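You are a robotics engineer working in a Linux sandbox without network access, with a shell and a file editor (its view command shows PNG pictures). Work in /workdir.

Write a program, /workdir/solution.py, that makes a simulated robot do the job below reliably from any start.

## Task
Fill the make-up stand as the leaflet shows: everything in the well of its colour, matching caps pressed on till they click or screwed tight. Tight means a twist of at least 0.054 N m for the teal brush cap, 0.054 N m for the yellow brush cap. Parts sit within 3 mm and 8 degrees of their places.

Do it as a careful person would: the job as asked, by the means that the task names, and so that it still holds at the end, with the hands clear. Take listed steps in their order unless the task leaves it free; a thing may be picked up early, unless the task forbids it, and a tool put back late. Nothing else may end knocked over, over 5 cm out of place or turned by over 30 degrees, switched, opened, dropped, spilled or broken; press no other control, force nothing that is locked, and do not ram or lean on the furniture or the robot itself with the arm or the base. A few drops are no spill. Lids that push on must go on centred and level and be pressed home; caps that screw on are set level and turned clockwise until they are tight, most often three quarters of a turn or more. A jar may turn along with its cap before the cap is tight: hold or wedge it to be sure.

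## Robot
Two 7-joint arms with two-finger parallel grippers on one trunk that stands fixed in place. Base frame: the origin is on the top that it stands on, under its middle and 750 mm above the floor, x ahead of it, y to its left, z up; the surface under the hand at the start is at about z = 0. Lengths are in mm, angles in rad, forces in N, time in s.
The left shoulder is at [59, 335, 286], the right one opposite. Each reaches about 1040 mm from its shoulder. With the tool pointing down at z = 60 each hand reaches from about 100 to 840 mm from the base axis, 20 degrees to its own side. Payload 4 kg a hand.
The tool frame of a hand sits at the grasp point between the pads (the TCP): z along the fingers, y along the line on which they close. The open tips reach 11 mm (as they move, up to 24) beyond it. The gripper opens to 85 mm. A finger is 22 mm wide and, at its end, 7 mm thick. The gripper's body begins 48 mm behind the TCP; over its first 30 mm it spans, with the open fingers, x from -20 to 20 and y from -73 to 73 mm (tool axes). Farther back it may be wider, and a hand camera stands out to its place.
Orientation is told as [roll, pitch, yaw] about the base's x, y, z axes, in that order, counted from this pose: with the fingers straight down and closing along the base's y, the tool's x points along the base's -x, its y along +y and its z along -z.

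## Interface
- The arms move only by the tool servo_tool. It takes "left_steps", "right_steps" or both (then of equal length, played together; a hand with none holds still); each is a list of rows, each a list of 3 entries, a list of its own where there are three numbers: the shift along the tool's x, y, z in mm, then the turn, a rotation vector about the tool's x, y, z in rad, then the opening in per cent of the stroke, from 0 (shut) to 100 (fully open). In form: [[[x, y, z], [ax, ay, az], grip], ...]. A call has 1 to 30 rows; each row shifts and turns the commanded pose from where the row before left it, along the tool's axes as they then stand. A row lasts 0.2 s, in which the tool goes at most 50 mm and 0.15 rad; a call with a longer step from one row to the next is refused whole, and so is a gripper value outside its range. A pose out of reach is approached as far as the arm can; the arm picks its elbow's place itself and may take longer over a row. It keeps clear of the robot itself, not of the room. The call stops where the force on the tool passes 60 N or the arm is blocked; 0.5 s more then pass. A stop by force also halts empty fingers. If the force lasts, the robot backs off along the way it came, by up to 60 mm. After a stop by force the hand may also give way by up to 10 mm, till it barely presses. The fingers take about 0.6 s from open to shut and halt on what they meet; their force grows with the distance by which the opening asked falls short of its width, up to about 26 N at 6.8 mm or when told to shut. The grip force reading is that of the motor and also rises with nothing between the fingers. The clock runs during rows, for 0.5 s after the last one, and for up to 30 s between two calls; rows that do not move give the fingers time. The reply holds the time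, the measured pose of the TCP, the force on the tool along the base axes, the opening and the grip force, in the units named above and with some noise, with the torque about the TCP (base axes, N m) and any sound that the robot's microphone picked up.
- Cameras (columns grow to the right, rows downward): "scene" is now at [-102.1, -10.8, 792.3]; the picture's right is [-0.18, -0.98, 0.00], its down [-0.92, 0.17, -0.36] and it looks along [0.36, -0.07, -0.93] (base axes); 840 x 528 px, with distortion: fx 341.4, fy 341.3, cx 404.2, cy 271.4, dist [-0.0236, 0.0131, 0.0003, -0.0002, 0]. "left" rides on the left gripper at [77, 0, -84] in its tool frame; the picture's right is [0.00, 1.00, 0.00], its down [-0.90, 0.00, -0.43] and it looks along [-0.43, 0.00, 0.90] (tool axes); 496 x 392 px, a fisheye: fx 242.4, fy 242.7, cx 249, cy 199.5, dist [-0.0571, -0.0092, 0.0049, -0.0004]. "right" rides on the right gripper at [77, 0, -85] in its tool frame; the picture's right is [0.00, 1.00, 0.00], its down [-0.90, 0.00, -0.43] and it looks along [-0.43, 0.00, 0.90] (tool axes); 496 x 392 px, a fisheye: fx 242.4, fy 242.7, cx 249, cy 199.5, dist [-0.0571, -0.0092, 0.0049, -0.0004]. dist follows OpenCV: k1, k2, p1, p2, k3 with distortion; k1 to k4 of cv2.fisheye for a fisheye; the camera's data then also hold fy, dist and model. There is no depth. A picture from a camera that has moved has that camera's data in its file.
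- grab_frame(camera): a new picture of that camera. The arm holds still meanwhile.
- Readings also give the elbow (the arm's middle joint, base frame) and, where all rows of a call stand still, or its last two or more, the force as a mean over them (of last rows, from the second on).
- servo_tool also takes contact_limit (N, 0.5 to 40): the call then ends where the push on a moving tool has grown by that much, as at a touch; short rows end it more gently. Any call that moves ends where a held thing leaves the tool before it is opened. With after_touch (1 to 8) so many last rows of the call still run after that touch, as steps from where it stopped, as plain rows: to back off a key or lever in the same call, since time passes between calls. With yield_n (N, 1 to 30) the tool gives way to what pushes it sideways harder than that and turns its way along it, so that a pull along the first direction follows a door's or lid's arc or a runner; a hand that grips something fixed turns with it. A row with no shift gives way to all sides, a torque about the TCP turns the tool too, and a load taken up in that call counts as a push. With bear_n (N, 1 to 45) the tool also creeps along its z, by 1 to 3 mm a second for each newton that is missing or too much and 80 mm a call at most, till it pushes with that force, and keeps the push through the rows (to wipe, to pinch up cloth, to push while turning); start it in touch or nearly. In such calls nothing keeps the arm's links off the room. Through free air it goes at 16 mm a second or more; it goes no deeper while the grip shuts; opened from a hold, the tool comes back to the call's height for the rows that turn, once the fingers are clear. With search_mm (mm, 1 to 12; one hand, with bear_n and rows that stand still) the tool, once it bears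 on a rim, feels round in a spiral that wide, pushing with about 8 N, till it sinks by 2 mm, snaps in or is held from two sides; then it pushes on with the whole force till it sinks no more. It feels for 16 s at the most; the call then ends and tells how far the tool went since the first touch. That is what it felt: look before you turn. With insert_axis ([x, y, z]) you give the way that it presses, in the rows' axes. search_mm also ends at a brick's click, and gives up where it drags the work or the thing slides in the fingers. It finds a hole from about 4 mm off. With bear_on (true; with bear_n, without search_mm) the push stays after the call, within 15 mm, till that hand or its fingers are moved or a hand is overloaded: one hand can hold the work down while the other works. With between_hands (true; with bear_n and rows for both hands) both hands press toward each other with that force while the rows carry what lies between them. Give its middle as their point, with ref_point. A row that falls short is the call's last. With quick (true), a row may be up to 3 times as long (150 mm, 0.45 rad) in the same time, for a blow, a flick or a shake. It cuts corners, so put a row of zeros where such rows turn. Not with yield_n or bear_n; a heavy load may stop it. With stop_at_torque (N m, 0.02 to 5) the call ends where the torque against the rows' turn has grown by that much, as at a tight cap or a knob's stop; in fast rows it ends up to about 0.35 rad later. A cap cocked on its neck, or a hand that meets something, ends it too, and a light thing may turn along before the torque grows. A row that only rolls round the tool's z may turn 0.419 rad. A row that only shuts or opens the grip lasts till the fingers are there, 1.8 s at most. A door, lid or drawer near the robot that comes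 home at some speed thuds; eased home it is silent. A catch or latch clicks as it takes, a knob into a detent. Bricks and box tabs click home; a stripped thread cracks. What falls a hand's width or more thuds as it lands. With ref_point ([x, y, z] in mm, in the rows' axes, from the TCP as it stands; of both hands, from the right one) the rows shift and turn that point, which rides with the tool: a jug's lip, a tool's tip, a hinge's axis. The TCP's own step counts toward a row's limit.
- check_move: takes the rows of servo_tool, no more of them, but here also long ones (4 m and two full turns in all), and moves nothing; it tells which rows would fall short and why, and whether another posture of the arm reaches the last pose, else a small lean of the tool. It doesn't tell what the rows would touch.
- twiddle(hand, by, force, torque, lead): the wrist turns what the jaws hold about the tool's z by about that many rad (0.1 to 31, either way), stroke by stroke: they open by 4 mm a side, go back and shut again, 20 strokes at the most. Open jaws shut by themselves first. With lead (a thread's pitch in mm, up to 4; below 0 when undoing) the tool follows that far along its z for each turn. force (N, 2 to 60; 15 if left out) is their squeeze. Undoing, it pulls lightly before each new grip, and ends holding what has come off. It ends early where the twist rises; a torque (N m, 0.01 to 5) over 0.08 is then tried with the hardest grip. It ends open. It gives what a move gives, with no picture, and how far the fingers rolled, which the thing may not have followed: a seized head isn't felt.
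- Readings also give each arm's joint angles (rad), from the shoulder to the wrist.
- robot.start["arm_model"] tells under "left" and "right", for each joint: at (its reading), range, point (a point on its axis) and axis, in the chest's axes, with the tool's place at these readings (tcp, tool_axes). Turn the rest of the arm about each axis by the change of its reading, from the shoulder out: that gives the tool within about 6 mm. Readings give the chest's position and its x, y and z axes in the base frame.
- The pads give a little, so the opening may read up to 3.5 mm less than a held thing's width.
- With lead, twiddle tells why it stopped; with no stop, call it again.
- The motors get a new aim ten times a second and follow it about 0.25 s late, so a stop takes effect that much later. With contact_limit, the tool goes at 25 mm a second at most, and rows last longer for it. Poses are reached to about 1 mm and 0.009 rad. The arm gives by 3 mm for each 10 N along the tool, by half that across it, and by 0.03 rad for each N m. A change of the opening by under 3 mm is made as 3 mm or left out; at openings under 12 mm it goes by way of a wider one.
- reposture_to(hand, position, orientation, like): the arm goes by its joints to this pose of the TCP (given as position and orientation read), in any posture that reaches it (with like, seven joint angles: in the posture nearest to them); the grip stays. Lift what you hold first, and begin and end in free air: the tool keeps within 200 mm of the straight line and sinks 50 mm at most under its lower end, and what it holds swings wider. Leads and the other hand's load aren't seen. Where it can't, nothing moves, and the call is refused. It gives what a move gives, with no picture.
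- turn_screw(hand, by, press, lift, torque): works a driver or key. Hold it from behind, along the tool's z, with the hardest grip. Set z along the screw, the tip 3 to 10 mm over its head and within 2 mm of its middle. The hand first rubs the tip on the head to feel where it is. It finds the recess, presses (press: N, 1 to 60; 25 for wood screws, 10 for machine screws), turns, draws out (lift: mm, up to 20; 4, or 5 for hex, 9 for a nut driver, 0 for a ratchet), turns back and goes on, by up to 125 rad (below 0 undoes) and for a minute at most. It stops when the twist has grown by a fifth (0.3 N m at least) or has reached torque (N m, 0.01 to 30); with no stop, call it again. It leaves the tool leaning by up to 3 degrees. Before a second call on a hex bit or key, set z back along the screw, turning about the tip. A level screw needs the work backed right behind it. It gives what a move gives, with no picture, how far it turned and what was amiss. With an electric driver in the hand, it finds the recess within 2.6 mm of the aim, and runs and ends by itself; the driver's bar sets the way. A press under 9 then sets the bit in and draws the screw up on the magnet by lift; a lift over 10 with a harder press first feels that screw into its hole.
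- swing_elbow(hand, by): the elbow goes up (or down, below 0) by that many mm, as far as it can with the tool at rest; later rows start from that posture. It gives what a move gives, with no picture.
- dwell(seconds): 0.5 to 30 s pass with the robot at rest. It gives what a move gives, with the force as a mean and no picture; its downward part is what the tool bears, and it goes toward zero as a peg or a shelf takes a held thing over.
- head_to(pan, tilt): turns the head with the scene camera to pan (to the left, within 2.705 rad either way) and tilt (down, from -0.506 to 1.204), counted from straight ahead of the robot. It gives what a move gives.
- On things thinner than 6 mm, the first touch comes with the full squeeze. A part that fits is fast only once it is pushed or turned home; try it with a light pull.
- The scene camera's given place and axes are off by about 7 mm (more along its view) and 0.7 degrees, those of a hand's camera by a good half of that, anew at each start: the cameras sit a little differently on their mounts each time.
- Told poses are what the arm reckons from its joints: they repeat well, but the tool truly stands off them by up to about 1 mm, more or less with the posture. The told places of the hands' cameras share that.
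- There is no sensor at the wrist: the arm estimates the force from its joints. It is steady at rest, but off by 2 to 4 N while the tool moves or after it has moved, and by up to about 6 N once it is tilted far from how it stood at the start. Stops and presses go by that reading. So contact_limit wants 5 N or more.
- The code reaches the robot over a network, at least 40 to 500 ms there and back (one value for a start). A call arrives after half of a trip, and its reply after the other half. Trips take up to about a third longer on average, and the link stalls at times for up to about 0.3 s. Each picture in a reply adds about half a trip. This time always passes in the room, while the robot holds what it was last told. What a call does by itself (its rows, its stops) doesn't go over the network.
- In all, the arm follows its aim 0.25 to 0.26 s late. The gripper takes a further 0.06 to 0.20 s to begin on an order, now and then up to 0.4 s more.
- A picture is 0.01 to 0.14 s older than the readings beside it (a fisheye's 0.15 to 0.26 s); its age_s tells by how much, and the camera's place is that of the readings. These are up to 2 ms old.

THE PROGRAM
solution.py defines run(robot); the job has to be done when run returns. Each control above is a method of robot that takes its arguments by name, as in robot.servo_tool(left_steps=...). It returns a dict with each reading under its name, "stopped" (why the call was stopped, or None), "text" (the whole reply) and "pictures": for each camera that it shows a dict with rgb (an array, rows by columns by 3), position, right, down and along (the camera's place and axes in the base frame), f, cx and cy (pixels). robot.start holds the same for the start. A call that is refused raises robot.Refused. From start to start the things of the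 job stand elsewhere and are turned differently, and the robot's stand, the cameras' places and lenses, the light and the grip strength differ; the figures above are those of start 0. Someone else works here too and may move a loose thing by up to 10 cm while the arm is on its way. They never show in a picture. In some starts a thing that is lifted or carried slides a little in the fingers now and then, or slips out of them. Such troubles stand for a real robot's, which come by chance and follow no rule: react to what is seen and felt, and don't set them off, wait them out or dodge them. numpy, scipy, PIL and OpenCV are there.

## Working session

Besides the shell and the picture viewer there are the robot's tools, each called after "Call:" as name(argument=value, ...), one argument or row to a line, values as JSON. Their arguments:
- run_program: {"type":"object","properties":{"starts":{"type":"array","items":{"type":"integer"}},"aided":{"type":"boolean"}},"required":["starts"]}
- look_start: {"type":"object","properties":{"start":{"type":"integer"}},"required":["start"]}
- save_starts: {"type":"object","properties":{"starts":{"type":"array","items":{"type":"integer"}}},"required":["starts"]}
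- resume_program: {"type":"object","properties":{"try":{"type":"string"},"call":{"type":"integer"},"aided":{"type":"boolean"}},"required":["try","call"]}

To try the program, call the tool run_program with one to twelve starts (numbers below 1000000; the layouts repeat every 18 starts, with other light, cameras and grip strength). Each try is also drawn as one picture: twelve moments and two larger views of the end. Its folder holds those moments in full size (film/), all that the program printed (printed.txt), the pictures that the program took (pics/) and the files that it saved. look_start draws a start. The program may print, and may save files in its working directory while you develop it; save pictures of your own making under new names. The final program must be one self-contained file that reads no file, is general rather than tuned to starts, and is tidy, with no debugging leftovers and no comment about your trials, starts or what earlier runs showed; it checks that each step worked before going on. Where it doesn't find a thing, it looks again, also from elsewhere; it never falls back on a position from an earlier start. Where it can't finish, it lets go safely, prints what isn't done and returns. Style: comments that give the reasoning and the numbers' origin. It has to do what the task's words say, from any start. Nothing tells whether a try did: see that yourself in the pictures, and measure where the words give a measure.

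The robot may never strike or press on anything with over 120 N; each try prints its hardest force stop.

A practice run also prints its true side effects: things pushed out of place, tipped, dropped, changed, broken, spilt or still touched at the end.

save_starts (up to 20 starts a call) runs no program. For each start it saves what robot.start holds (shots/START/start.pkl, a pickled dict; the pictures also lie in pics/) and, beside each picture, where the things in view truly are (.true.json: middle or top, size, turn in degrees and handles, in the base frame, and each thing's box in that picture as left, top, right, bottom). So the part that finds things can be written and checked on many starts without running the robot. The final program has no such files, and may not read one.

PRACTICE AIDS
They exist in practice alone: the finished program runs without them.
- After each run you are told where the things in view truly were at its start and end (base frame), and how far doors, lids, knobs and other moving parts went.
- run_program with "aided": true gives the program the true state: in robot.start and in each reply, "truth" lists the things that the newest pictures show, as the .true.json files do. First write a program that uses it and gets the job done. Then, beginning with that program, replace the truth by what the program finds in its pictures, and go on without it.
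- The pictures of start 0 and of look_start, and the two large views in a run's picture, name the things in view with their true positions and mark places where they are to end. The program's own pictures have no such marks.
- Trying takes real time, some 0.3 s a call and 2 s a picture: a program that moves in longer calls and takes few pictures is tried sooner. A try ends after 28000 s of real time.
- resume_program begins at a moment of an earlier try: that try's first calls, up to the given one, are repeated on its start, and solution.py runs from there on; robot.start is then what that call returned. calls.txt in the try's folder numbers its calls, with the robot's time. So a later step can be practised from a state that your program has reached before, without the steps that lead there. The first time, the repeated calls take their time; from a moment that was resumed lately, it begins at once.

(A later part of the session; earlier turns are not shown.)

Call:
run_program(
  starts=[100,101,102,103,104,105,106,107,108,109,110,111],
)

```text
start 100: the program ran to its end; ended at 1108 s after 358 calls; force stops 0; side effects: none; picture: runs/028_start100/film.png
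truly, at the start (base frame, mm): make-up stand middle [260.0, -17.0, 15.0], turned 98.0 degrees; pink lipstick middle [281.0, 163.0, 44.0], turned 36.0 degrees; red lipstick middle [156.0, 243.0, 9.0], turned -92.0 degrees; purple lipstick middle [322.0, 210.0, 44.0], turned 33.0 degrees; orange lipstick middle [267.0, 223.0, 44.0], turned 62.0 degrees; teal nail polish middle [357.0, 333.0, 33.0], turned -55.0 degrees; yellow nail polish middle [380.0, 265.0, 33.0], turned -6.0 degrees; blue blusher brush middle [385.0, 210.0, 65.0], turned 90.0 degrees; pink lipstick cap middle [234.0, -266.0, 30.0], turned -51.0 degrees; red lipstick cap middle [443.0, -306.0, 10.0], turned -101.0 degrees; purple lipstick cap middle [391.0, -322.0, 30.0], turned 57.0 degrees; orange lipstick cap middle [293.0, -184.0, 30.0], turned -135.0 degrees; teal brush cap middle [312.0, -248.0, 18.0], turned -136.0 degrees; yellow brush cap middle [223.0, -195.0, 18.0], turned -36.0 degrees; make-up stand fittings board middle [310.0, -260.0, 17.0], turned -90.0 degrees; make-up stand leaflet middle [557.0, 13.0, 133.0], turned -90.0 degrees
truly, at the end (base frame, mm): make-up stand middle [260.0, -17.0, 15.0], turned 98.0 degrees; pink lipstick middle [292.0, -88.0, 50.0], turned 32.0 degrees; red lipstick middle [286.0, -39.0, 50.0], turned -77.0 degrees; purple lipstick middle [278.0, 11.0, 50.0], turned 33.0 degrees; orange lipstick middle [272.0, 61.0, 50.0], turned 47.0 degrees; teal nail polish middle [234.0, -77.0, 39.0], turned -83.0 degrees; yellow nail polish middle [218.0, 34.0, 39.0], turned 7.0 degrees; blue blusher brush middle [218.0, -22.0, 71.0], turned 162.0 degrees; pink lipstick cap middle [292.0, -88.0, 72.0], turned -65.0 degrees; red lipstick cap middle [286.0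, -39.0, 72.0], turned 37.0 degrees; purple lipstick cap middle [278.0, 11.0, 72.0], turned 25.0 degrees; orange lipstick cap middle [272.0, 61.0, 72.0], turned -156.0 degrees; teal brush cap middle [234.0, -77.0, 60.0], turned -40.0 degrees; yellow brush cap middle [218.0, 34.0, 60.0], turned -82.0 degrees; dark brown hand towel middle [488.0, -551.0, 13.0], its own corners [[571.0, -684.0, 3.0], [286.0, -584.0, 4.0], [336.0, -634.0, 4.0], [549.0, -709.0, 9.0]], 27% lying open; make-up stand fittings board middle [310.0, -260.0, 17.0], turned -90.0 degrees
truly, parts that move: trolley castor turns from 0 (shut) to 360 (open) degrees: 0 at the start, 0 to 0 on the way, 0 at the end; trolley wheel turns from 0 (shut) to 360 (open) degrees: 0 at the start, 0 to 0 on the way, 0 at the end; top white drawer unit drawer slides from 0 (shut) to 475 (open) mm: 0 at the start, 0 to 0 on the way, 0 at the end
lipstick cap: the red lipstick cap points the other way
The stand is filled.

start 101: the program ran to its end; ended at 1066 s after 357 calls; force stops 0; side effects: none; picture: runs/028_start101/film.png
truly, at the start (base frame, mm): make-up stand middle [288.0, 1.0, 15.0], turned -82.0 degrees; pink lipstick middle [255.0, 383.0, 9.0], turned -177.0 degrees; red lipstick middle [346.0, 325.0, 44.0], turned -17.0 degrees; purple lipstick middle [277.0, 263.0, 44.0], turned 107.0 degrees; orange lipstick middle [462.0, 320.0, 10.0], turned -93.0 degrees; teal nail polish middle [365.0, 163.0, 33.0], turned 134.0 degrees; yellow nail polish middle [363.0, 269.0, 33.0], turned 123.0 degrees; blue blusher brush middle [385.0, 210.0, 65.0], turned 90.0 degrees; pink lipstick cap middle [304.0, -170.0, 30.0], turned -143.0 degrees; red lipstick cap middle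 [334.0, -242.0, 30.0], turned -139.0 degrees; purple lipstick cap middle [442.0, -313.0, 10.0], turned 90.0 degrees; orange lipstick cap middle [411.0, -135.0, 10.0], turned -3.0 degrees; teal brush cap middle [411.0, -282.0, 18.0], turned -37.0 degrees; yellow brush cap middle [219.0, -383.0, 10.0], turned -85.0 degrees; make-up stand parts board middle [310.0, 240.0, 16.0], turned -90.0 degrees; make-up stand leaflet middle [536.0, -26.0, 133.0], turned -92.0 degrees
truly, at the end (base frame, mm): make-up stand middle [288.0, 1.0, 15.0], turned -82.0 degrees; pink lipstick middle [256.0, 72.0, 50.0], turned -142.0 degrees; red lipstick middle [263.0, 23.0, 50.0], turned -27.0 degrees; purple lipstick middle [270.0, -27.0, 50.0], turned 103.0 degrees; orange lipstick middle [277.0, -76.0, 50.0], turned -63.0 degrees; teal nail polish middle [314.0, 61.0, 39.0], turned 96.0 degrees; yellow nail polish middle [329.0, -50.0, 39.0], turned 96.0 degrees; blue blusher brush middle [330.0, 7.0, 71.0], turned -15.0 degrees; pink lipstick cap middle [256.0, 72.0, 72.0], turned -147.0 degrees; red lipstick cap middle [263.0, 23.0, 72.0], turned -135.0 degrees; purple lipstick cap middle [270.0, -27.0, 72.0], turned -144.0 degrees; orange lipstick cap middle [277.0, -76.0, 72.0], turned -29.0 degrees; teal brush cap middle [314.0, 61.0, 60.0], turned 108.0 degrees; yellow brush cap middle [329.0, -50.0, 60.0], turned -26.0 degrees; make-up stand fittings board middle [309.0, -260.0, 17.0], turned -90.0 degrees; make-up stand leaflet middle [536.0, -26.0, 133.0], turned -92.0 degrees
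truly, parts that move: trolley castor turns from 0 (shut) to 360 (open) degrees: 0 at the start, 0 to 0 on the way, 0 at the end; top white drawer unit drawer slides from 0 (shut) to 475 (open) mm: 0 at the start, 0 to 0 on the way, 0 at the end; trolley wheel turns from 0 (shut) to 360 (open) degrees: 0 at the start, 0 to 0 on the way, 0 at the end
lipstick: the fingers shut to 0.0 mm, not on the orange lipstick
The stand is filled.

start 102: the program ran to its end; ended at 1310 s after 429 calls; force stops 0; side effects: none; picture: runs/028_start102/film.png
truly, at the start (base frame, mm): make-up stand middle [279.0, -37.0, 15.0], turned -175.0 degrees; pink lipstick middle [327.0, 281.0, 44.0], turned -179.0 degrees; red lipstick middle [285.0, 281.0, 44.0], turned 166.0 degrees; purple lipstick middle [158.0, 321.0, 9.0], turned 90.0 degrees; orange lipstick middle [375.0, 315.0, 44.0], turned -36.0 degrees; teal nail polish middle [311.0, 382.0, 14.0], turned -171.0 degrees; yellow nail polish middle [329.0, 167.0, 33.0], turned -59.0 degrees; blue blusher brush middle [385.0, 210.0, 65.0], turned 90.0 degrees; pink lipstick cap middle [409.0, -348.0, 30.0], turned -109.0 degrees; red lipstick cap middle [236.0, -245.0, 30.0], turned -111.0 degrees; purple lipstick cap middle [314.0, -137.0, 10.0], turned -180.0 degrees; orange lipstick cap middle [359.0, -287.0, 30.0], turned 33.0 degrees; teal brush cap middle [389.0, -195.0, 18.0], turned -76.0 degrees; yellow brush cap middle [196.0, -310.0, 17.0], turned -89.0 degrees; cream trolley middle [488.0, 525.0, 382.0], turned -90.0 degrees; make-up stand leaflet middle [554.0, -22.0, 133.0], turned -90.0 degrees
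truly, at the end (base frame, mm): make-up stand middle [279.0, -38.0, 15.0], turned -175.0 degrees; pink lipstick middle [353.0, -8.0, 50.0], turned 177.0 degrees; red lipstick middle [302.0, -14.0, 50.0], turned 8.0 degrees; purple lipstick middle [252.0, -17.0, 50.0], turned -123.0 degrees; orange lipstick middle [202.0, -23.0, 50.0], turned -47.0 degrees; teal nail polish middle [338.0, -66.0, 39.0], turned 5.0 degrees; yellow nail polish middle [227.0, -76.0, 39.0], turned -86.0 degrees; blue blusher brush middle [283.0, -80.0, 71.0], turned 137.0 degrees; pink lipstick cap middle [353.0, -8.0, 72.0], turned -119.0 degrees; red lipstick cap middle [302.0, -14.0, 72.0], turned -113.0 degrees; purple lipstick cap middle [252.0, -17.0, 72.0], turned 34.0 degrees; orange lipstick cap middle [202.0, -23.0, 72.0], turned 32.0 degrees; teal brush cap middle [338.0, -66.0, 60.0], turned -41.0 degrees; yellow brush cap middle [227.0, -76.0, 60.0], turned -146.0 degrees; make-up stand leaflet middle [554.0, -22.0, 133.0], turned -90.0 degrees; make-up stand fittings board middle [310.0, -260.0, 17.0], turned -90.0 degrees
truly, parts that move: trolley castor turns from 0 (shut) to 360 (open) degrees: 0 at the start, 0 to 0 on the way, 0 at the end; trolley wheel turns from 0 (shut) to 360 (open) degrees: 0 at the start, 0 to 0 on the way, 0 at the end; top white drawer unit drawer slides from 0 (shut) to 475 (open) mm: 0 at the start, 0 to 0 on the way, 0 at the end
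purple lipstick: the stand may have been moved
red lipstick: the left arm stopped: stopped in row 8 (left hand): the held thing left the tool; the commanded pose is now the measured one
lipstick: the red lipstick is out of the hand
The stand is filled.

start 103: the program ran to its end; ended at 1078 s after 340 calls; force stops 0; side effects: none; picture: runs/028_start103/film.png
truly, at the start (base frame, mm): make-up stand middle [267.0, -15.0, 15.0], turned -92.0 degrees; pink lipstick middle [411.0, 323.0, 44.0], turned -68.0 degrees; red lipstick middle [337.0, 276.0, 44.0], turned -174.0 degrees; purple lipstick middle [468.0, 277.0, 9.0], turned 89.0 degrees; orange lipstick middle [339.0, 211.0, 44.0], turned -4.0 degrees; teal nail polish middle [264.0, 162.0, 33.0], turned -33.0 degrees; yellow nail polish middle [358.0, 326.0, 33.0], turned -36.0 degrees; blue blusher brush middle [385.0, 210.0, 65.0], turned 90.0 degrees; pink lipstick cap middle [235.0, -203.0, 30.0], turned 132.0 degrees; red lipstick cap middle [341.0, -381.0, 10.0], turned -1.0 degrees; purple lipstick cap middle [393.0, -305.0, 30.0], turned 1.0 degrees; orange lipstick cap middle [288.0, -248.0, 30.0], turned -58.0 degrees; teal brush cap middle [403.0, -397.0, 10.0], turned -97.0 degrees; yellow brush cap middle [395.0, -206.0, 18.0], turned 62.0 degrees; make-up stand leaflet middle [549.0, -60.0, 133.0], turned -91.0 degrees; make-up stand fittings board middle [311.0, -255.0, 17.0], turned -95.0 degrees
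truly, at the end (base frame, mm): make-up stand middle [267.0, -15.0, 15.0], turned -92.0 degrees; pink lipstick middle [248.0, 61.0, 50.0], turned -74.0 degrees; red lipstick middle [246.0, 11.0, 50.0], turned 148.0 degrees; purple lipstick middle [245.0, -39.0, 50.0], turned -68.0 degrees; orange lipstick middle [243.0, -90.0, 50.0], turned -13.0 degrees; teal nail polish middle [302.0, 40.0, 39.0], turned -1.0 degrees; yellow nail polish middle [299.0, -72.0, 39.0], turned -4.0 degrees; blue blusher brush middle [308.0, -16.0, 71.0], turned -146.0 degrees; pink lipstick cap middle [248.0, 61.0, 72.0], turned 133.0 degrees; red lipstick cap middle [246.0, 11.0, 72.0], turned -18.0 degrees; purple lipstick cap middle [245.0, -39.0, 72.0], turned 3.0 degrees; orange lipstick cap middle [243.0, -90.0, 72.0], turned -94.0 degrees; teal brush cap middle [302.0, 40.0, 60.0], turned 9.0 degrees; yellow brush cap middle [299.0, -72.0, 60.0], turned -167.0 degrees; make-up stand fittings board middle [311.0, -255.0, 17.0], turned -95.0 degrees; dark brown hand towel middle [488.0, -551.0, 13.0], its own corners [[571.0, -684.0, 3.0], [286.0, -584.0, 4.0], [335.0, -633.0, 4.0], [549.0, -709.0, 9.0]], 28% lying open
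truly, parts that move: trolley castor turns from 0 (shut) to 360 (open) degrees: 0 at the start, 0 to 0 on the way, 0 at the end; top white drawer unit drawer slides from 0 (shut) to 475 (open) mm: 0 at the start, 0 to 0 on the way, 0 at the end
The stand is filled.

start 104: the program ran to its end; ended at 1022 s after 332 calls; force stops 0; side effects: none; picture: runs/028_start104/film.png
truly, at the start (base frame, mm): make-up stand middle [280.0, 3.0, 15.0], turned -81.0 degrees; pink lipstick middle [229.0, 237.0, 44.0], turned -24.0 degrees; red lipstick middle [349.0, 218.0, 44.0], turned 96.0 degrees; purple lipstick middle [406.0, 303.0, 44.0], turned 79.0 degrees; orange lipstick middle [204.0, 302.0, 44.0], turned 86.0 degrees; teal nail polish middle [274.0, 228.0, 33.0], turned 35.0 degrees; yellow nail polish middle [345.0, 333.0, 33.0], turned 151.0 degrees; blue blusher brush middle [385.0, 210.0, 65.0], turned 90.0 degrees; pink lipstick cap middle [218.0, -241.0, 30.0], turned 72.0 degrees; red lipstick cap middle [272.0, -383.0, 10.0], turned -175.0 degrees; purple lipstick cap middle [364.0, -252.0, 30.0], turned 161.0 degrees; orange lipstick cap middle [309.0, -264.0, 30.0], turned 4.0 degrees; teal brush cap middle [256.0, -137.0, 17.0], turned -149.0 degrees; yellow brush cap middle [294.0, -377.0, 10.0], turned -138.0 degrees; toy panda middle [690.0, 285.0, 50.0], turned -90.0 degrees; make-up stand leaflet middle [551.0, -72.0, 133.0], turned -96.0 degrees
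truly, at the end (base frame, mm): make-up stand middle [280.0, 3.0, 15.0], turned -81.0 degrees; pink lipstick middle [246.0, 74.0, 50.0], turned -32.0 degrees; red lipstick middle [254.0, 23.0, 50.0], turned 95.0 degrees; purple lipstick middle [263.0, -25.0, 50.0], turned 70.0 degrees; orange lipstick middle [270.0, -74.0, 50.0], turned 5.0 degrees; teal nail polish middle [304.0, 63.0, 39.0], turned 8.0 degrees; yellow nail polish middle [323.0, -47.0, 39.0], turned -173.0 degrees; blue blusher brush middle [321.0, 9.0, 71.0], turned -141.0 degrees; pink lipstick cap middle [246.0, 74.0, 72.0], turned 101.0 degrees; red lipstick cap middle [254.0, 23.0, 72.0], turned -168.0 degrees; purple lipstick cap middle [263.0, -25.0, 72.0], turned -171.0 degrees; orange lipstick cap middle [270.0, -74.0, 72.0], turned 25.0 degrees; teal brush cap middle [304.0, 63.0, 60.0], turned 136.0 degrees; yellow brush cap middle [323.0, -47.0, 60.0], turned -139.0 degrees; make-up stand fittings board middle [310.0, -262.0, 17.0], turned -90.0 degrees; dark brown hand towel middle [488.0, -551.0, 13.0], its own corners [[571.0, -684.0, 3.0], [286.0, -584.0, 4.0], [336.0, -634.0, 4.0], [549.0, -709.0, 9.0]], 27% lying open
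truly, parts that move: trolley castor turns from 0 (shut) to 360 (open) degrees: 0 at the start, 0 to 0 on the way, 0 at the end; trolley wheel turns from 0 (shut) to 360 (open) degrees: 0 at the start, 0 to 0 on the way, 0 at the end; top white drawer unit drawer slides from 0 (shut) to 475 (open) mm: 0 at the start, 0 to 0 on the way, 0 at the end
yellow brush cap: the red lipstick cap may have been moved
The stand is filled.

start 105: the program ran to its end; ended at 1177 s after 415 calls; force stops 0; side effects: none; picture: runs/028_start105/film.png
truly, at the start (base frame, mm): make-up stand middle [218.0, -77.0, 15.0], turned 20.0 degrees; pink lipstick middle [104.0, 127.0, 9.0], turned -83.0 degrees; red lipstick middle [158.0, 267.0, 44.0], turned -111.0 degrees; purple lipstick middle [288.0, 204.0, 44.0], turned 123.0 degrees; orange lipstick middle [305.0, 243.0, 44.0], turned 125.0 degrees; teal nail polish middle [234.0, 336.0, 14.0], turned -75.0 degrees; yellow nail polish middle [414.0, 213.0, 14.0], turned -172.0 degrees; blue blusher brush middle [335.0, 160.0, 65.0], turned 90.0 degrees; pink lipstick cap middle [254.0, -311.0, 30.0], turned 101.0 degrees; red lipstick cap middle [164.0, -216.0, 30.0], turned 20.0 degrees; purple lipstick cap middle [343.0, -227.0, 30.0], turned 96.0 degrees; orange lipstick cap middle [225.0, -371.0, 30.0], turned 155.0 degrees; teal brush cap middle [196.0, -211.0, 18.0], turned -44.0 degrees; yellow brush cap middle [341.0, -382.0, 18.0], turned 90.0 degrees; make-up stand leaflet middle [503.0, -56.0, 133.0], turned -82.0 degrees; cream trolley middle [438.0, 475.0, 382.0], turned -90.0 degrees
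truly, at the end (base frame, mm): make-up stand middle [218.0, -77.0, 15.0], turned 20.0 degrees; pink lipstick middle [155.0, -123.0, 50.0], turned -76.0 degrees; red lipstick middle [203.0, -106.0, 50.0], turned -76.0 degrees; purple lipstick middle [249.0, -89.0, 50.0], turned 152.0 degrees; orange lipstick middle [296.0, -72.0, 50.0], turned 127.0 degrees; teal nail polish middle [154.0, -64.0, 39.0], turned 109.0 degrees; yellow nail polish middle [259.0, -26.0, 39.0], turned 110.0 degrees; blue blusher brush middle [204.0, -38.0, 71.0], turned 102.0 degrees; pink lipstick cap middle [155.0, -123.0, 72.0], turned 136.0 degrees; red lipstick cap middle [203.0, -106.0, 72.0], turned 19.0 degrees; purple lipstick cap middle [249.0, -89.0, 72.0], turned 88.0 degrees; orange lipstick cap middle [296.0, -72.0, 72.0], turned 159.0 degrees; teal brush cap middle [154.0, -64.0, 60.0], turned 112.0 degrees; yellow brush cap middle [259.0, -26.0, 60.0], turned -51.0 degrees; slate grey hand towel middle [316.0, -673.0, 66.0], its own corners [[470.0, -629.0, 88.0], [118.0, -646.0, -15.0], [159.0, -787.0, 69.0], [489.0, -815.0, 3.0]], 26% lying open; make-up stand leaflet middle [503.0, -56.0, 133.0], turned -82.0 degrees
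truly, parts that move: trolley castor turns from 0 (shut) to 360 (open) degrees: 0 at the start, 0 to 0 on the way, 0 at the end; trolley wheel turns from 0 (shut) to 360 (open) degrees: 0 at the start, 0 to 0 on the way, 0 at the end; top white drawer unit drawer slides from 0 (shut) to 475 (open) mm: 0 at the start, 0 to 0 on the way, 0 at the end
teal nail polish: the teal nail polish has slid far in the grip
lipstick: the pink lipstick cap may have been moved
The stand is filled.

start 106: the program ran to its end; ended at 1404 s after 439 calls; force stops 0; side effects: none; picture: runs/028_start106/film.png
truly, at the start (base frame, mm): make-up stand middle [275.0, -13.0, 15.0], turned -95.0 degrees; pink lipstick middle [157.0, 251.0, 9.0], turned -89.0 degrees; red lipstick middle [207.0, 166.0, 44.0], turned -53.0 degrees; purple lipstick middle [153.0, 281.0, 9.0], turned -89.0 degrees; orange lipstick middle [368.0, 169.0, 44.0], turned 143.0 degrees; teal nail polish middle [238.0, 213.0, 33.0], turned 170.0 degrees; yellow nail polish middle [367.0, 281.0, 33.0], turned -59.0 degrees; blue blusher brush middle [385.0, 210.0, 65.0], turned 90.0 degrees; pink lipstick cap middle [328.0, -161.0, 30.0], turned -154.0 degrees; red lipstick cap middle [218.0, -273.0, 30.0], turned 1.0 degrees; purple lipstick cap middle [390.0, -293.0, 30.0], turned 76.0 degrees; orange lipstick cap middle [267.0, -350.0, 30.0], turned 110.0 degrees; teal brush cap middle [380.0, -171.0, 18.0], turned 10.0 degrees; yellow brush cap middle [207.0, -235.0, 18.0], turned 175.0 degrees; make-up stand leaflet middle [540.0, -1.0, 133.0], turned -90.0 degrees; cream trolley middle [488.0, 525.0, 382.0], turned -90.0 degrees
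truly, at the end (base frame, mm): make-up stand middle [275.0, -13.0, 15.0], turned -95.0 degrees; pink lipstick middle [261.0, 64.0, 50.0], turned -76.0 degrees; red lipstick middle [256.0, 15.0, 50.0], turned -47.0 degrees; purple lipstick middle [251.0, -35.0, 50.0], turned 43.0 degrees; orange lipstick middle [246.0, -85.0, 50.0], turned 169.0 degrees; teal nail polish middle [315.0, 39.0, 39.0], turned 173.0 degrees; yellow nail polish middle [304.0, -72.0, 39.0], turned -96.0 degrees; blue blusher brush middle [317.0, -17.0, 71.0], turned 140.0 degrees; pink lipstick cap middle [261.0, 64.0, 72.0], turned -151.0 degrees; red lipstick cap middle [256.0, 15.0, 72.0], turned -49.0 degrees; purple lipstick cap middle [251.0, -35.0, 72.0], turned 69.0 degrees; orange lipstick cap middle [246.0, -85.0, 72.0], turned 96.0 degrees; teal brush cap middle [315.0, 39.0, 60.0], turned -158.0 degrees; yellow brush cap middle [304.0, -72.0, 60.0], turned -172.0 degrees; make-up stand fittings board middle [310.0, -256.0, 17.0], turned -87.0 degrees; make-up stand leaflet middle [540.0, -1.0, 133.0], turned -90.0 degrees
truly, parts that move: trolley castor turns from 0 (shut) to 360 (open) degrees: 0 at the start, 0 to 0 on the way, 0 at the end; top white drawer unit drawer slides from 0 (shut) to 475 (open) mm: 0 at the start, 0 to 0 on the way, 0 at the end; trolley wheel turns from 0 (shut) to 360 (open) degrees: 0 at the start, 0 to 0 on the way, 0 at the end
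lipstick: the pink lipstick is not quite where it seemed
pink lipstick: the hand can't put the pink lipstick there as it holds it
lipstick: the purple lipstick may have been moved
purple lipstick: the purple lipstick has slid far in the grip
pink lipstick: the stand may have been moved
lipstick: the stand may have been moved
The stand is filled.

start 107: the program ran to its end; ended at 1250 s after 452 calls; force stops 0; side effects: none; picture: runs/028_start107/film.png
truly, at the start (base frame, mm): make-up stand middle [267.0, -108.0, 15.0], turned -92.0 degrees; pink lipstick middle [381.0, 283.0, 9.0], turned -1.0 degrees; red lipstick middle [355.0, 154.0, 44.0], turned -41.0 degrees; purple lipstick middle [333.0, 283.0, 9.0], turned 180.0 degrees; orange lipstick middle [313.0, 115.0, 44.0], turned 49.0 degrees; teal nail polish middle [249.0, 159.0, 33.0], turned 87.0 degrees; yellow nail polish middle [326.0, 63.0, 33.0], turned -172.0 degrees; blue blusher brush middle [385.0, 110.0, 65.0], turned 90.0 degrees; pink lipstick cap middle [219.0, -373.0, 30.0], turned -167.0 degrees; red lipstick cap middle [164.0, -273.0, 10.0], turned 90.0 degrees; purple lipstick cap middle [294.0, -263.0, 30.0], turned 54.0 degrees; orange lipstick cap middle [248.0, -330.0, 30.0], turned 161.0 degrees; teal brush cap middle [278.0, -277.0, 18.0], turned 27.0 degrees; yellow brush cap middle [289.0, -370.0, 18.0], turned -147.0 degrees; make-up stand leaflet middle [542.0, -126.0, 133.0], turned -85.0 degrees; toy panda middle [690.0, 185.0, 50.0], turned -90.0 degrees
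truly, at the end (base frame, mm): make-up stand middle [267.0, -108.0, 15.0], turned -92.0 degrees; pink lipstick middle [248.0, -31.0, 50.0], turned 131.0 degrees; red lipstick middle [247.0, -82.0, 50.0], turned -37.0 degrees; purple lipstick middle [245.0, -132.0, 50.0], turned 37.0 degrees; orange lipstick middle [243.0, -181.0, 50.0], turned 47.0 degrees; teal nail polish middle [303.0, -53.0, 39.0], turned 88.0 degrees; yellow nail polish middle [299.0, -165.0, 39.0], turned 176.0 degrees; blue blusher brush middle [309.0, -109.0, 71.0], turned -105.0 degrees; pink lipstick cap middle [248.0, -31.0, 72.0], turned -172.0 degrees; red lipstick cap middle [247.0, -82.0, 72.0], turned 79.0 degrees; purple lipstick cap middle [245.0, -132.0, 72.0], turned 99.0 degrees; orange lipstick cap middle [243.0, -181.0, 72.0], turned -159.0 degrees; teal brush cap middle [303.0, -53.0, 60.0], turned -6.0 degrees; yellow brush cap middle [299.0, -165.0, 60.0], turned -173.0 degrees; make-up stand fittings board middle [310.0, -360.0, 17.0], turned -90.0 degrees; dark brown hand towel middle [488.0, -651.0, 13.0], its own corners [[570.0, -784.0, 3.0], [286.0, -684.0, 4.0], [335.0, -734.0, 4.0], [549.0, -809.0, 9.0]], 27% lying open
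truly, parts that move: trolley castor turns from 0 (shut) to 360 (open) degrees: 0 at the start, 0 to 0 on the way, 0 at the end; top white drawer unit drawer slides from 0 (shut) to 475 (open) mm: 0 at the start, 0 to 0 on the way, 0 at the end; trolley wheel turns from 0 (shut) to 360 (open) degrees: 0 at the start, 0 to 0 on the way, 0 at the end
purple lipstick: the left arm stopped: stopped in row 6 (left hand): the held thing left the tool; the commanded pose is now the measured one
lipstick: the purple lipstick is out of the hand
purple lipstick: the stand may have been moved
The stand is filled.

start 108: the program ran to its end; ended at 1013 s after 347 calls; force stops 0; side effects: none; picture: runs/028_start108/film.png
truly, at the start (base frame, mm): make-up stand middle [266.0, -2.0, 15.0], turned 12.0 degrees; pink lipstick middle [288.0, 329.0, 44.0], turned -28.0 degrees; red lipstick middle [357.0, 170.0, 44.0], turned 48.0 degrees; purple lipstick middle [360.0, 325.0, 44.0], turned 175.0 degrees; orange lipstick middle [155.0, 186.0, 9.0], turned 90.0 degrees; teal nail polish middle [368.0, 270.0, 33.0], turned -64.0 degrees; yellow nail polish middle [159.0, 267.0, 14.0], turned 78.0 degrees; blue blusher brush middle [385.0, 210.0, 65.0], turned 90.0 degrees; pink lipstick cap middle [172.0, -178.0, 10.0], turned -92.0 degrees; red lipstick cap middle [302.0, -230.0, 30.0], turned -82.0 degrees; purple lipstick cap middle [398.0, -137.0, 10.0], turned 179.0 degrees; orange lipstick cap middle [301.0, -358.0, 30.0], turned -163.0 degrees; teal brush cap middle [316.0, -165.0, 18.0], turned -37.0 degrees; yellow brush cap middle [339.0, -304.0, 18.0], turned -100.0 degrees; make-up stand leaflet middle [538.0, -23.0, 133.0], turned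 -92.0 degrees; cream trolley middle [488.0, 525.0, 382.0], turned -90.0 degrees
truly, at the end (base frame, mm): make-up stand middle [266.0, -2.0, 15.0], turned 12.0 degrees; pink lipstick middle [198.0, -40.0, 50.0], turned -24.0 degrees; red lipstick middle [247.0, -30.0, 50.0], turned 26.0 degrees; purple lipstick middle [295.0, -19.0, 50.0], turned -176.0 degrees; orange lipstick middle [344.0, -8.0, 50.0], turned 29.0 degrees; teal nail polish middle [204.0, 19.0, 39.0], turned -79.0 degrees; yellow nail polish middle [314.0, 43.0, 39.0], turned 11.0 degrees; blue blusher brush middle [257.0, 39.0, 71.0], turned 135.0 degrees; pink lipstick cap middle [198.0, -40.0, 72.0], turned -50.0 degrees; red lipstick cap middle [247.0, -30.0, 72.0], turned -65.0 degrees; purple lipstick cap middle [295.0, -19.0, 72.0], turned -156.0 degrees; orange lipstick cap middle [344.0, -8.0, 72.0], turned -156.0 degrees; teal brush cap middle [204.0, 19.0, 60.0], turned 120.0 degrees; yellow brush cap middle [314.0, 43.0, 60.0], turned 50.0 degrees; make-up stand fittings board middle [310.0, -260.0, 17.0], turned -90.0 degrees; dark brown hand towel middle [488.0, -551.0, 13.0], its own corners [[571.0, -684.0, 3.0], [286.0, -584.0, 4.0], [336.0, -633.0, 4.0], [550.0, -709.0, 9.0]], 27% lying open
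truly, parts that move: trolley castor turns from 0 (shut) to 360 (open) degrees: 0 at the start, 0 to 0 on the way, 0 at the end; trolley wheel turns from 0 (shut) to 360 (open) degrees: 0 at the start, 0 to 0 on the way, 0 at the end; top white drawer unit drawer slides from 0 (shut) to 475 (open) mm: 0 at the start, 0 to 0 on the way, 0 at the end
The stand is filled.

start 109: the program ran to its end; ended at 888 s after 329 calls; force stops 0; side effects: none; picture: runs/028_start109/film.png
truly, at the start (base frame, mm): make-up stand middle [269.0, -58.0, 15.0], turned 104.0 degrees; pink lipstick middle [235.0, 128.0, 44.0], turned 90.0 degrees; red lipstick middle [275.0, 132.0, 44.0], turned 97.0 degrees; purple lipstick middle [228.0, 183.0, 44.0], turned -169.0 degrees; orange lipstick middle [342.0, 187.0, 44.0], turned -174.0 degrees; teal nail polish middle [417.0, 205.0, 33.0], turned -57.0 degrees; yellow nail polish middle [363.0, 114.0, 33.0], turned -160.0 degrees; blue blusher brush middle [385.0, 160.0, 65.0], turned 90.0 degrees; pink lipstick cap middle [437.0, -383.0, 10.0], turned 75.0 degrees; red lipstick cap middle [177.0, -334.0, 10.0], turned -98.0 degrees; purple lipstick cap middle [275.0, -366.0, 30.0], turned -5.0 degrees; orange lipstick cap middle [302.0, -307.0, 30.0], turned -111.0 degrees; teal brush cap middle [186.0, -306.0, 10.0], turned 48.0 degrees; yellow brush cap middle [328.0, -254.0, 18.0], turned 141.0 degrees; make-up stand leaflet middle [561.0, -37.0, 133.0], turned -93.0 degrees; toy panda middle [690.0, 235.0, 50.0], turned -90.0 degrees
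truly, at the end (base frame, mm): make-up stand middle [269.0, -58.0, 15.0], turned 104.0 degrees; pink lipstick middle [309.0, -125.0, 50.0], turned 93.0 degrees; red lipstick middle [296.0, -76.0, 50.0], turned 102.0 degrees; purple lipstick middle [285.0, -28.0, 50.0], turned -177.0 degrees; orange lipstick middle [273.0, 21.0, 50.0], turned 156.0 degrees; teal nail polish middle [249.0, -120.0, 39.0], turned -78.0 degrees; yellow nail polish middle [222.0, -11.0, 39.0], turned -166.0 degrees; blue blusher brush middle [228.0, -67.0, 71.0], turned -176.0 degrees; pink lipstick cap middle [309.0, -125.0, 72.0], turned -89.0 degrees; red lipstick cap middle [296.0, -76.0, 72.0], turned -30.0 degrees; purple lipstick cap middle [285.0, -28.0, 72.0], turned -38.0 degrees; orange lipstick cap middle [273.0, 21.0, 72.0], turned -119.0 degrees; teal brush cap middle [249.0, -120.0, 60.0], turned -4.0 degrees; yellow brush cap middle [222.0, -11.0, 60.0], turned -131.0 degrees; make-up stand fittings board middle [311.0, -330.0, 17.0], turned -99.0 degrees; make-up stand leaflet middle [561.0, -37.0, 133.0], turned -93.0 degrees
truly, parts that move: trolley castor turns from 0 (shut) to 360 (open) degrees: 0 at the start, 0 to 0 on the way, 0 at the end; top white drawer unit drawer slides from 0 (shut) to 475 (open) mm: 0 at the start, 0 to 0 on the way, 0 at the end
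lipstick: the stand may have been moved
The stand is filled.

start 110: the program ran to its end; ended at 1174 s after 375 calls; force stops 0; side effects: none; picture: runs/028_start110/film.png
truly, at the start (base frame, mm): make-up stand middle [264.0, -12.0, 15.0], turned -96.0 degrees; pink lipstick middle [403.0, 377.0, 9.0], turned 180.0 degrees; red lipstick middle [466.0, 271.0, 9.0], turned 92.0 degrees; purple lipstick middle [183.0, 170.0, 36.0], turned -86.0 degrees; orange lipstick middle [303.0, 194.0, 44.0], turned -167.0 degrees; teal nail polish middle [136.0, 185.0, 25.0], turned -53.0 degrees; yellow nail polish middle [342.0, 272.0, 33.0], turned 1.0 degrees; blue blusher brush middle [385.0, 210.0, 65.0], turned 90.0 degrees; pink lipstick cap middle [299.0, -187.0, 30.0], turned -155.0 degrees; red lipstick cap middle [442.0, -310.0, 10.0], turned 90.0 degrees; purple lipstick cap middle [215.0, -196.0, 30.0], turned 48.0 degrees; orange lipstick cap middle [360.0, -243.0, 30.0], turned 158.0 degrees; teal brush cap middle [337.0, -375.0, 10.0], turned 99.0 degrees; yellow brush cap middle [279.0, -311.0, 18.0], turned -145.0 degrees; make-up stand leaflet middle [536.0, -60.0, 133.0], turned -90.0 degrees; make-up stand parts board middle [310.0, 240.0, 16.0], turned -90.0 degrees
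truly, at the end (base frame, mm): make-up stand middle [264.0, -12.0, 15.0], turned -96.0 degrees; pink lipstick middle [249.0, 65.0, 50.0], turned 63.0 degrees; red lipstick middle [245.0, 15.0, 50.0], turned 115.0 degrees; purple lipstick middle [239.0, -35.0, 50.0], turned -93.0 degrees; orange lipstick middle [234.0, -84.0, 50.0], turned -176.0 degrees; teal nail polish middle [303.0, 40.0, 39.0], turned -97.0 degrees; yellow nail polish middle [292.0, -71.0, 39.0], turned -7.0 degrees; blue blusher brush middle [305.0, -16.0, 71.0], turned 175.0 degrees; pink lipstick cap middle [249.0, 65.0, 72.0], turned -120.0 degrees; red lipstick cap middle [245.0, 15.0, 72.0], turned -110.0 degrees; purple lipstick cap middle [239.0, -35.0, 72.0], turned 61.0 degrees; orange lipstick cap middle [234.0, -84.0, 72.0], turned 157.0 degrees; teal brush cap middle [303.0, 40.0, 60.0], turned -26.0 degrees; yellow brush cap middle [292.0, -71.0, 60.0], turned -151.0 degrees; make-up stand fittings board middle [310.0, -260.0, 17.0], turned -90.0 degrees; dark brown hand towel middle [488.0, -551.0, 13.0], its own corners [[571.0, -684.0, 3.0], [286.0, -584.0, 4.0], [336.0, -634.0, 4.0], [549.0, -709.0, 9.0]], 27% lying open
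truly, parts that move: trolley castor turns from 0 (shut) to 360 (open) degrees: 0 at the start, 0 to 0 on the way, 0 at the end; trolley wheel turns from 0 (shut) to 360 (open) degrees: 0 at the start, 0 to 0 on the way, 0 at the end; top white drawer unit drawer slides from 0 (shut) to 475 (open) mm: 0 at the start, 0 to 0 on the way, 0 at the end
blue blusher brush: the stand may have been moved
The stand is filled.

start 111: the program ran to its end; ended at 1202 s after 395 calls; force stops 0; side effects: none; picture: runs/028_start111/film.png
truly, at the start (base frame, mm): make-up stand middle [271.0, -66.0, 15.0], turned -91.0 degrees; pink lipstick middle [184.0, 135.0, 36.0], turned -87.0 degrees; red lipstick middle [292.0, 277.0, 44.0], turned 126.0 degrees; purple lipstick middle [382.0, 257.0, 44.0], turned -98.0 degrees; orange lipstick middle [262.0, 215.0, 44.0], turned 162.0 degrees; teal nail polish middle [157.0, 232.0, 14.0], turned -107.0 degrees; yellow nail polish middle [436.0, 247.0, 29.0], turned -130.0 degrees; blue blusher brush middle [385.0, 160.0, 65.0], turned 90.0 degrees; pink lipstick cap middle [443.0, -359.0, 10.0], turned 89.0 degrees; red lipstick cap middle [299.0, -442.0, 10.0], turned 0.0 degrees; purple lipstick cap middle [265.0, -191.0, 23.0], turned -169.0 degrees; orange lipstick cap middle [417.0, -295.0, 30.0], turned 162.0 degrees; teal brush cap middle [371.0, -299.0, 18.0], turned 19.0 degrees; yellow brush cap middle [325.0, -298.0, 18.0], turned -43.0 degrees; make-up stand leaflet middle [557.0, -89.0, 133.0], turned -86.0 degrees; make-up stand fittings board middle [310.0, -310.0, 17.0], turned -90.0 degrees
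truly, at the end (base frame, mm): make-up stand middle [271.0, -66.0, 15.0], turned -91.0 degrees; pink lipstick middle [250.0, 9.0, 50.0], turned -81.0 degrees; red lipstick middle [250.0, -41.0, 50.0], turned 107.0 degrees; purple lipstick middle [248.0, -91.0, 50.0], turned -112.0 degrees; orange lipstick middle [247.0, -140.0, 50.0], turned 157.0 degrees; teal nail polish middle [306.0, -11.0, 39.0], turned -2.0 degrees; yellow nail polish middle [303.0, -123.0, 39.0], turned -92.0 degrees; blue blusher brush middle [312.0, -67.0, 71.0], turned -137.0 degrees; pink lipstick cap middle [250.0, 9.0, 72.0], turned -32.0 degrees; red lipstick cap middle [250.0, -41.0, 72.0], turned -17.0 degrees; purple lipstick cap middle [248.0, -91.0, 72.0], turned -169.0 degrees; orange lipstick cap middle [247.0, -140.0, 72.0], turned 158.0 degrees; teal brush cap middle [306.0, -11.0, 60.0], turned -140.0 degrees; yellow brush cap middle [303.0, -123.0, 60.0], turned -161.0 degrees; make-up stand fittings board middle [310.0, -310.0, 17.0], turned -90.0 degrees; slate grey hand towel middle [366.0, -673.0, 66.0], its own corners [[520.0, -629.0, 88.0], [168.0, -646.0, -15.0], [209.0, -787.0, 69.0], [539.0, -815.0, 3.0]], 26% lying open
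truly, parts that move: trolley castor turns from 0 (shut) to 360 (open) degrees: 0 at the start, 0 to 0 on the way, 0 at the end; trolley wheel turns from 0 (shut) to 360 (open) degrees: 0 at the start, 0 to 0 on the way, 0 at the end; top white drawer unit drawer slides from 0 (shut) to 475 (open) mm: 0 at the start, 0 to 0 on the way, 0 at the end
nail polish: the stand may have been moved
The stand is filled.
```

```bash
cd /workdir; ls; cmp solution.py tmp/solution_028.py && echo same; ls tries 2>/dev/null | tail -20; wc -l solution.py
```

```text
__pycache__
build.sh
pics
runs
shots
solution.py
src
src_021
src_024
src_026pre
src_027
src_028
start0
tmp
same
2504 solution.py
```

```bash
cd /workdir; ls runs | tail; ls runs/028* | head -40
```

```text
028_start102
028_start103
028_start104
028_start105
028_start106
028_start107
028_start108
028_start109
028_start110
028_start111
runs/028_start100:
calls.txt
film
film.png
pics
printed.txt
solution.py

runs/028_start101:
calls.txt
film
film.png
pics
printed.txt
solution.py

runs/028_start102:
calls.txt
film
film.png
pics
printed.txt
solution.py

runs/028_start103:
calls.txt
film
film.png
pics
printed.txt
solution.py

runs/028_start104:
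calls.txt
film
film.png
pics
printed.txt
solution.py
```

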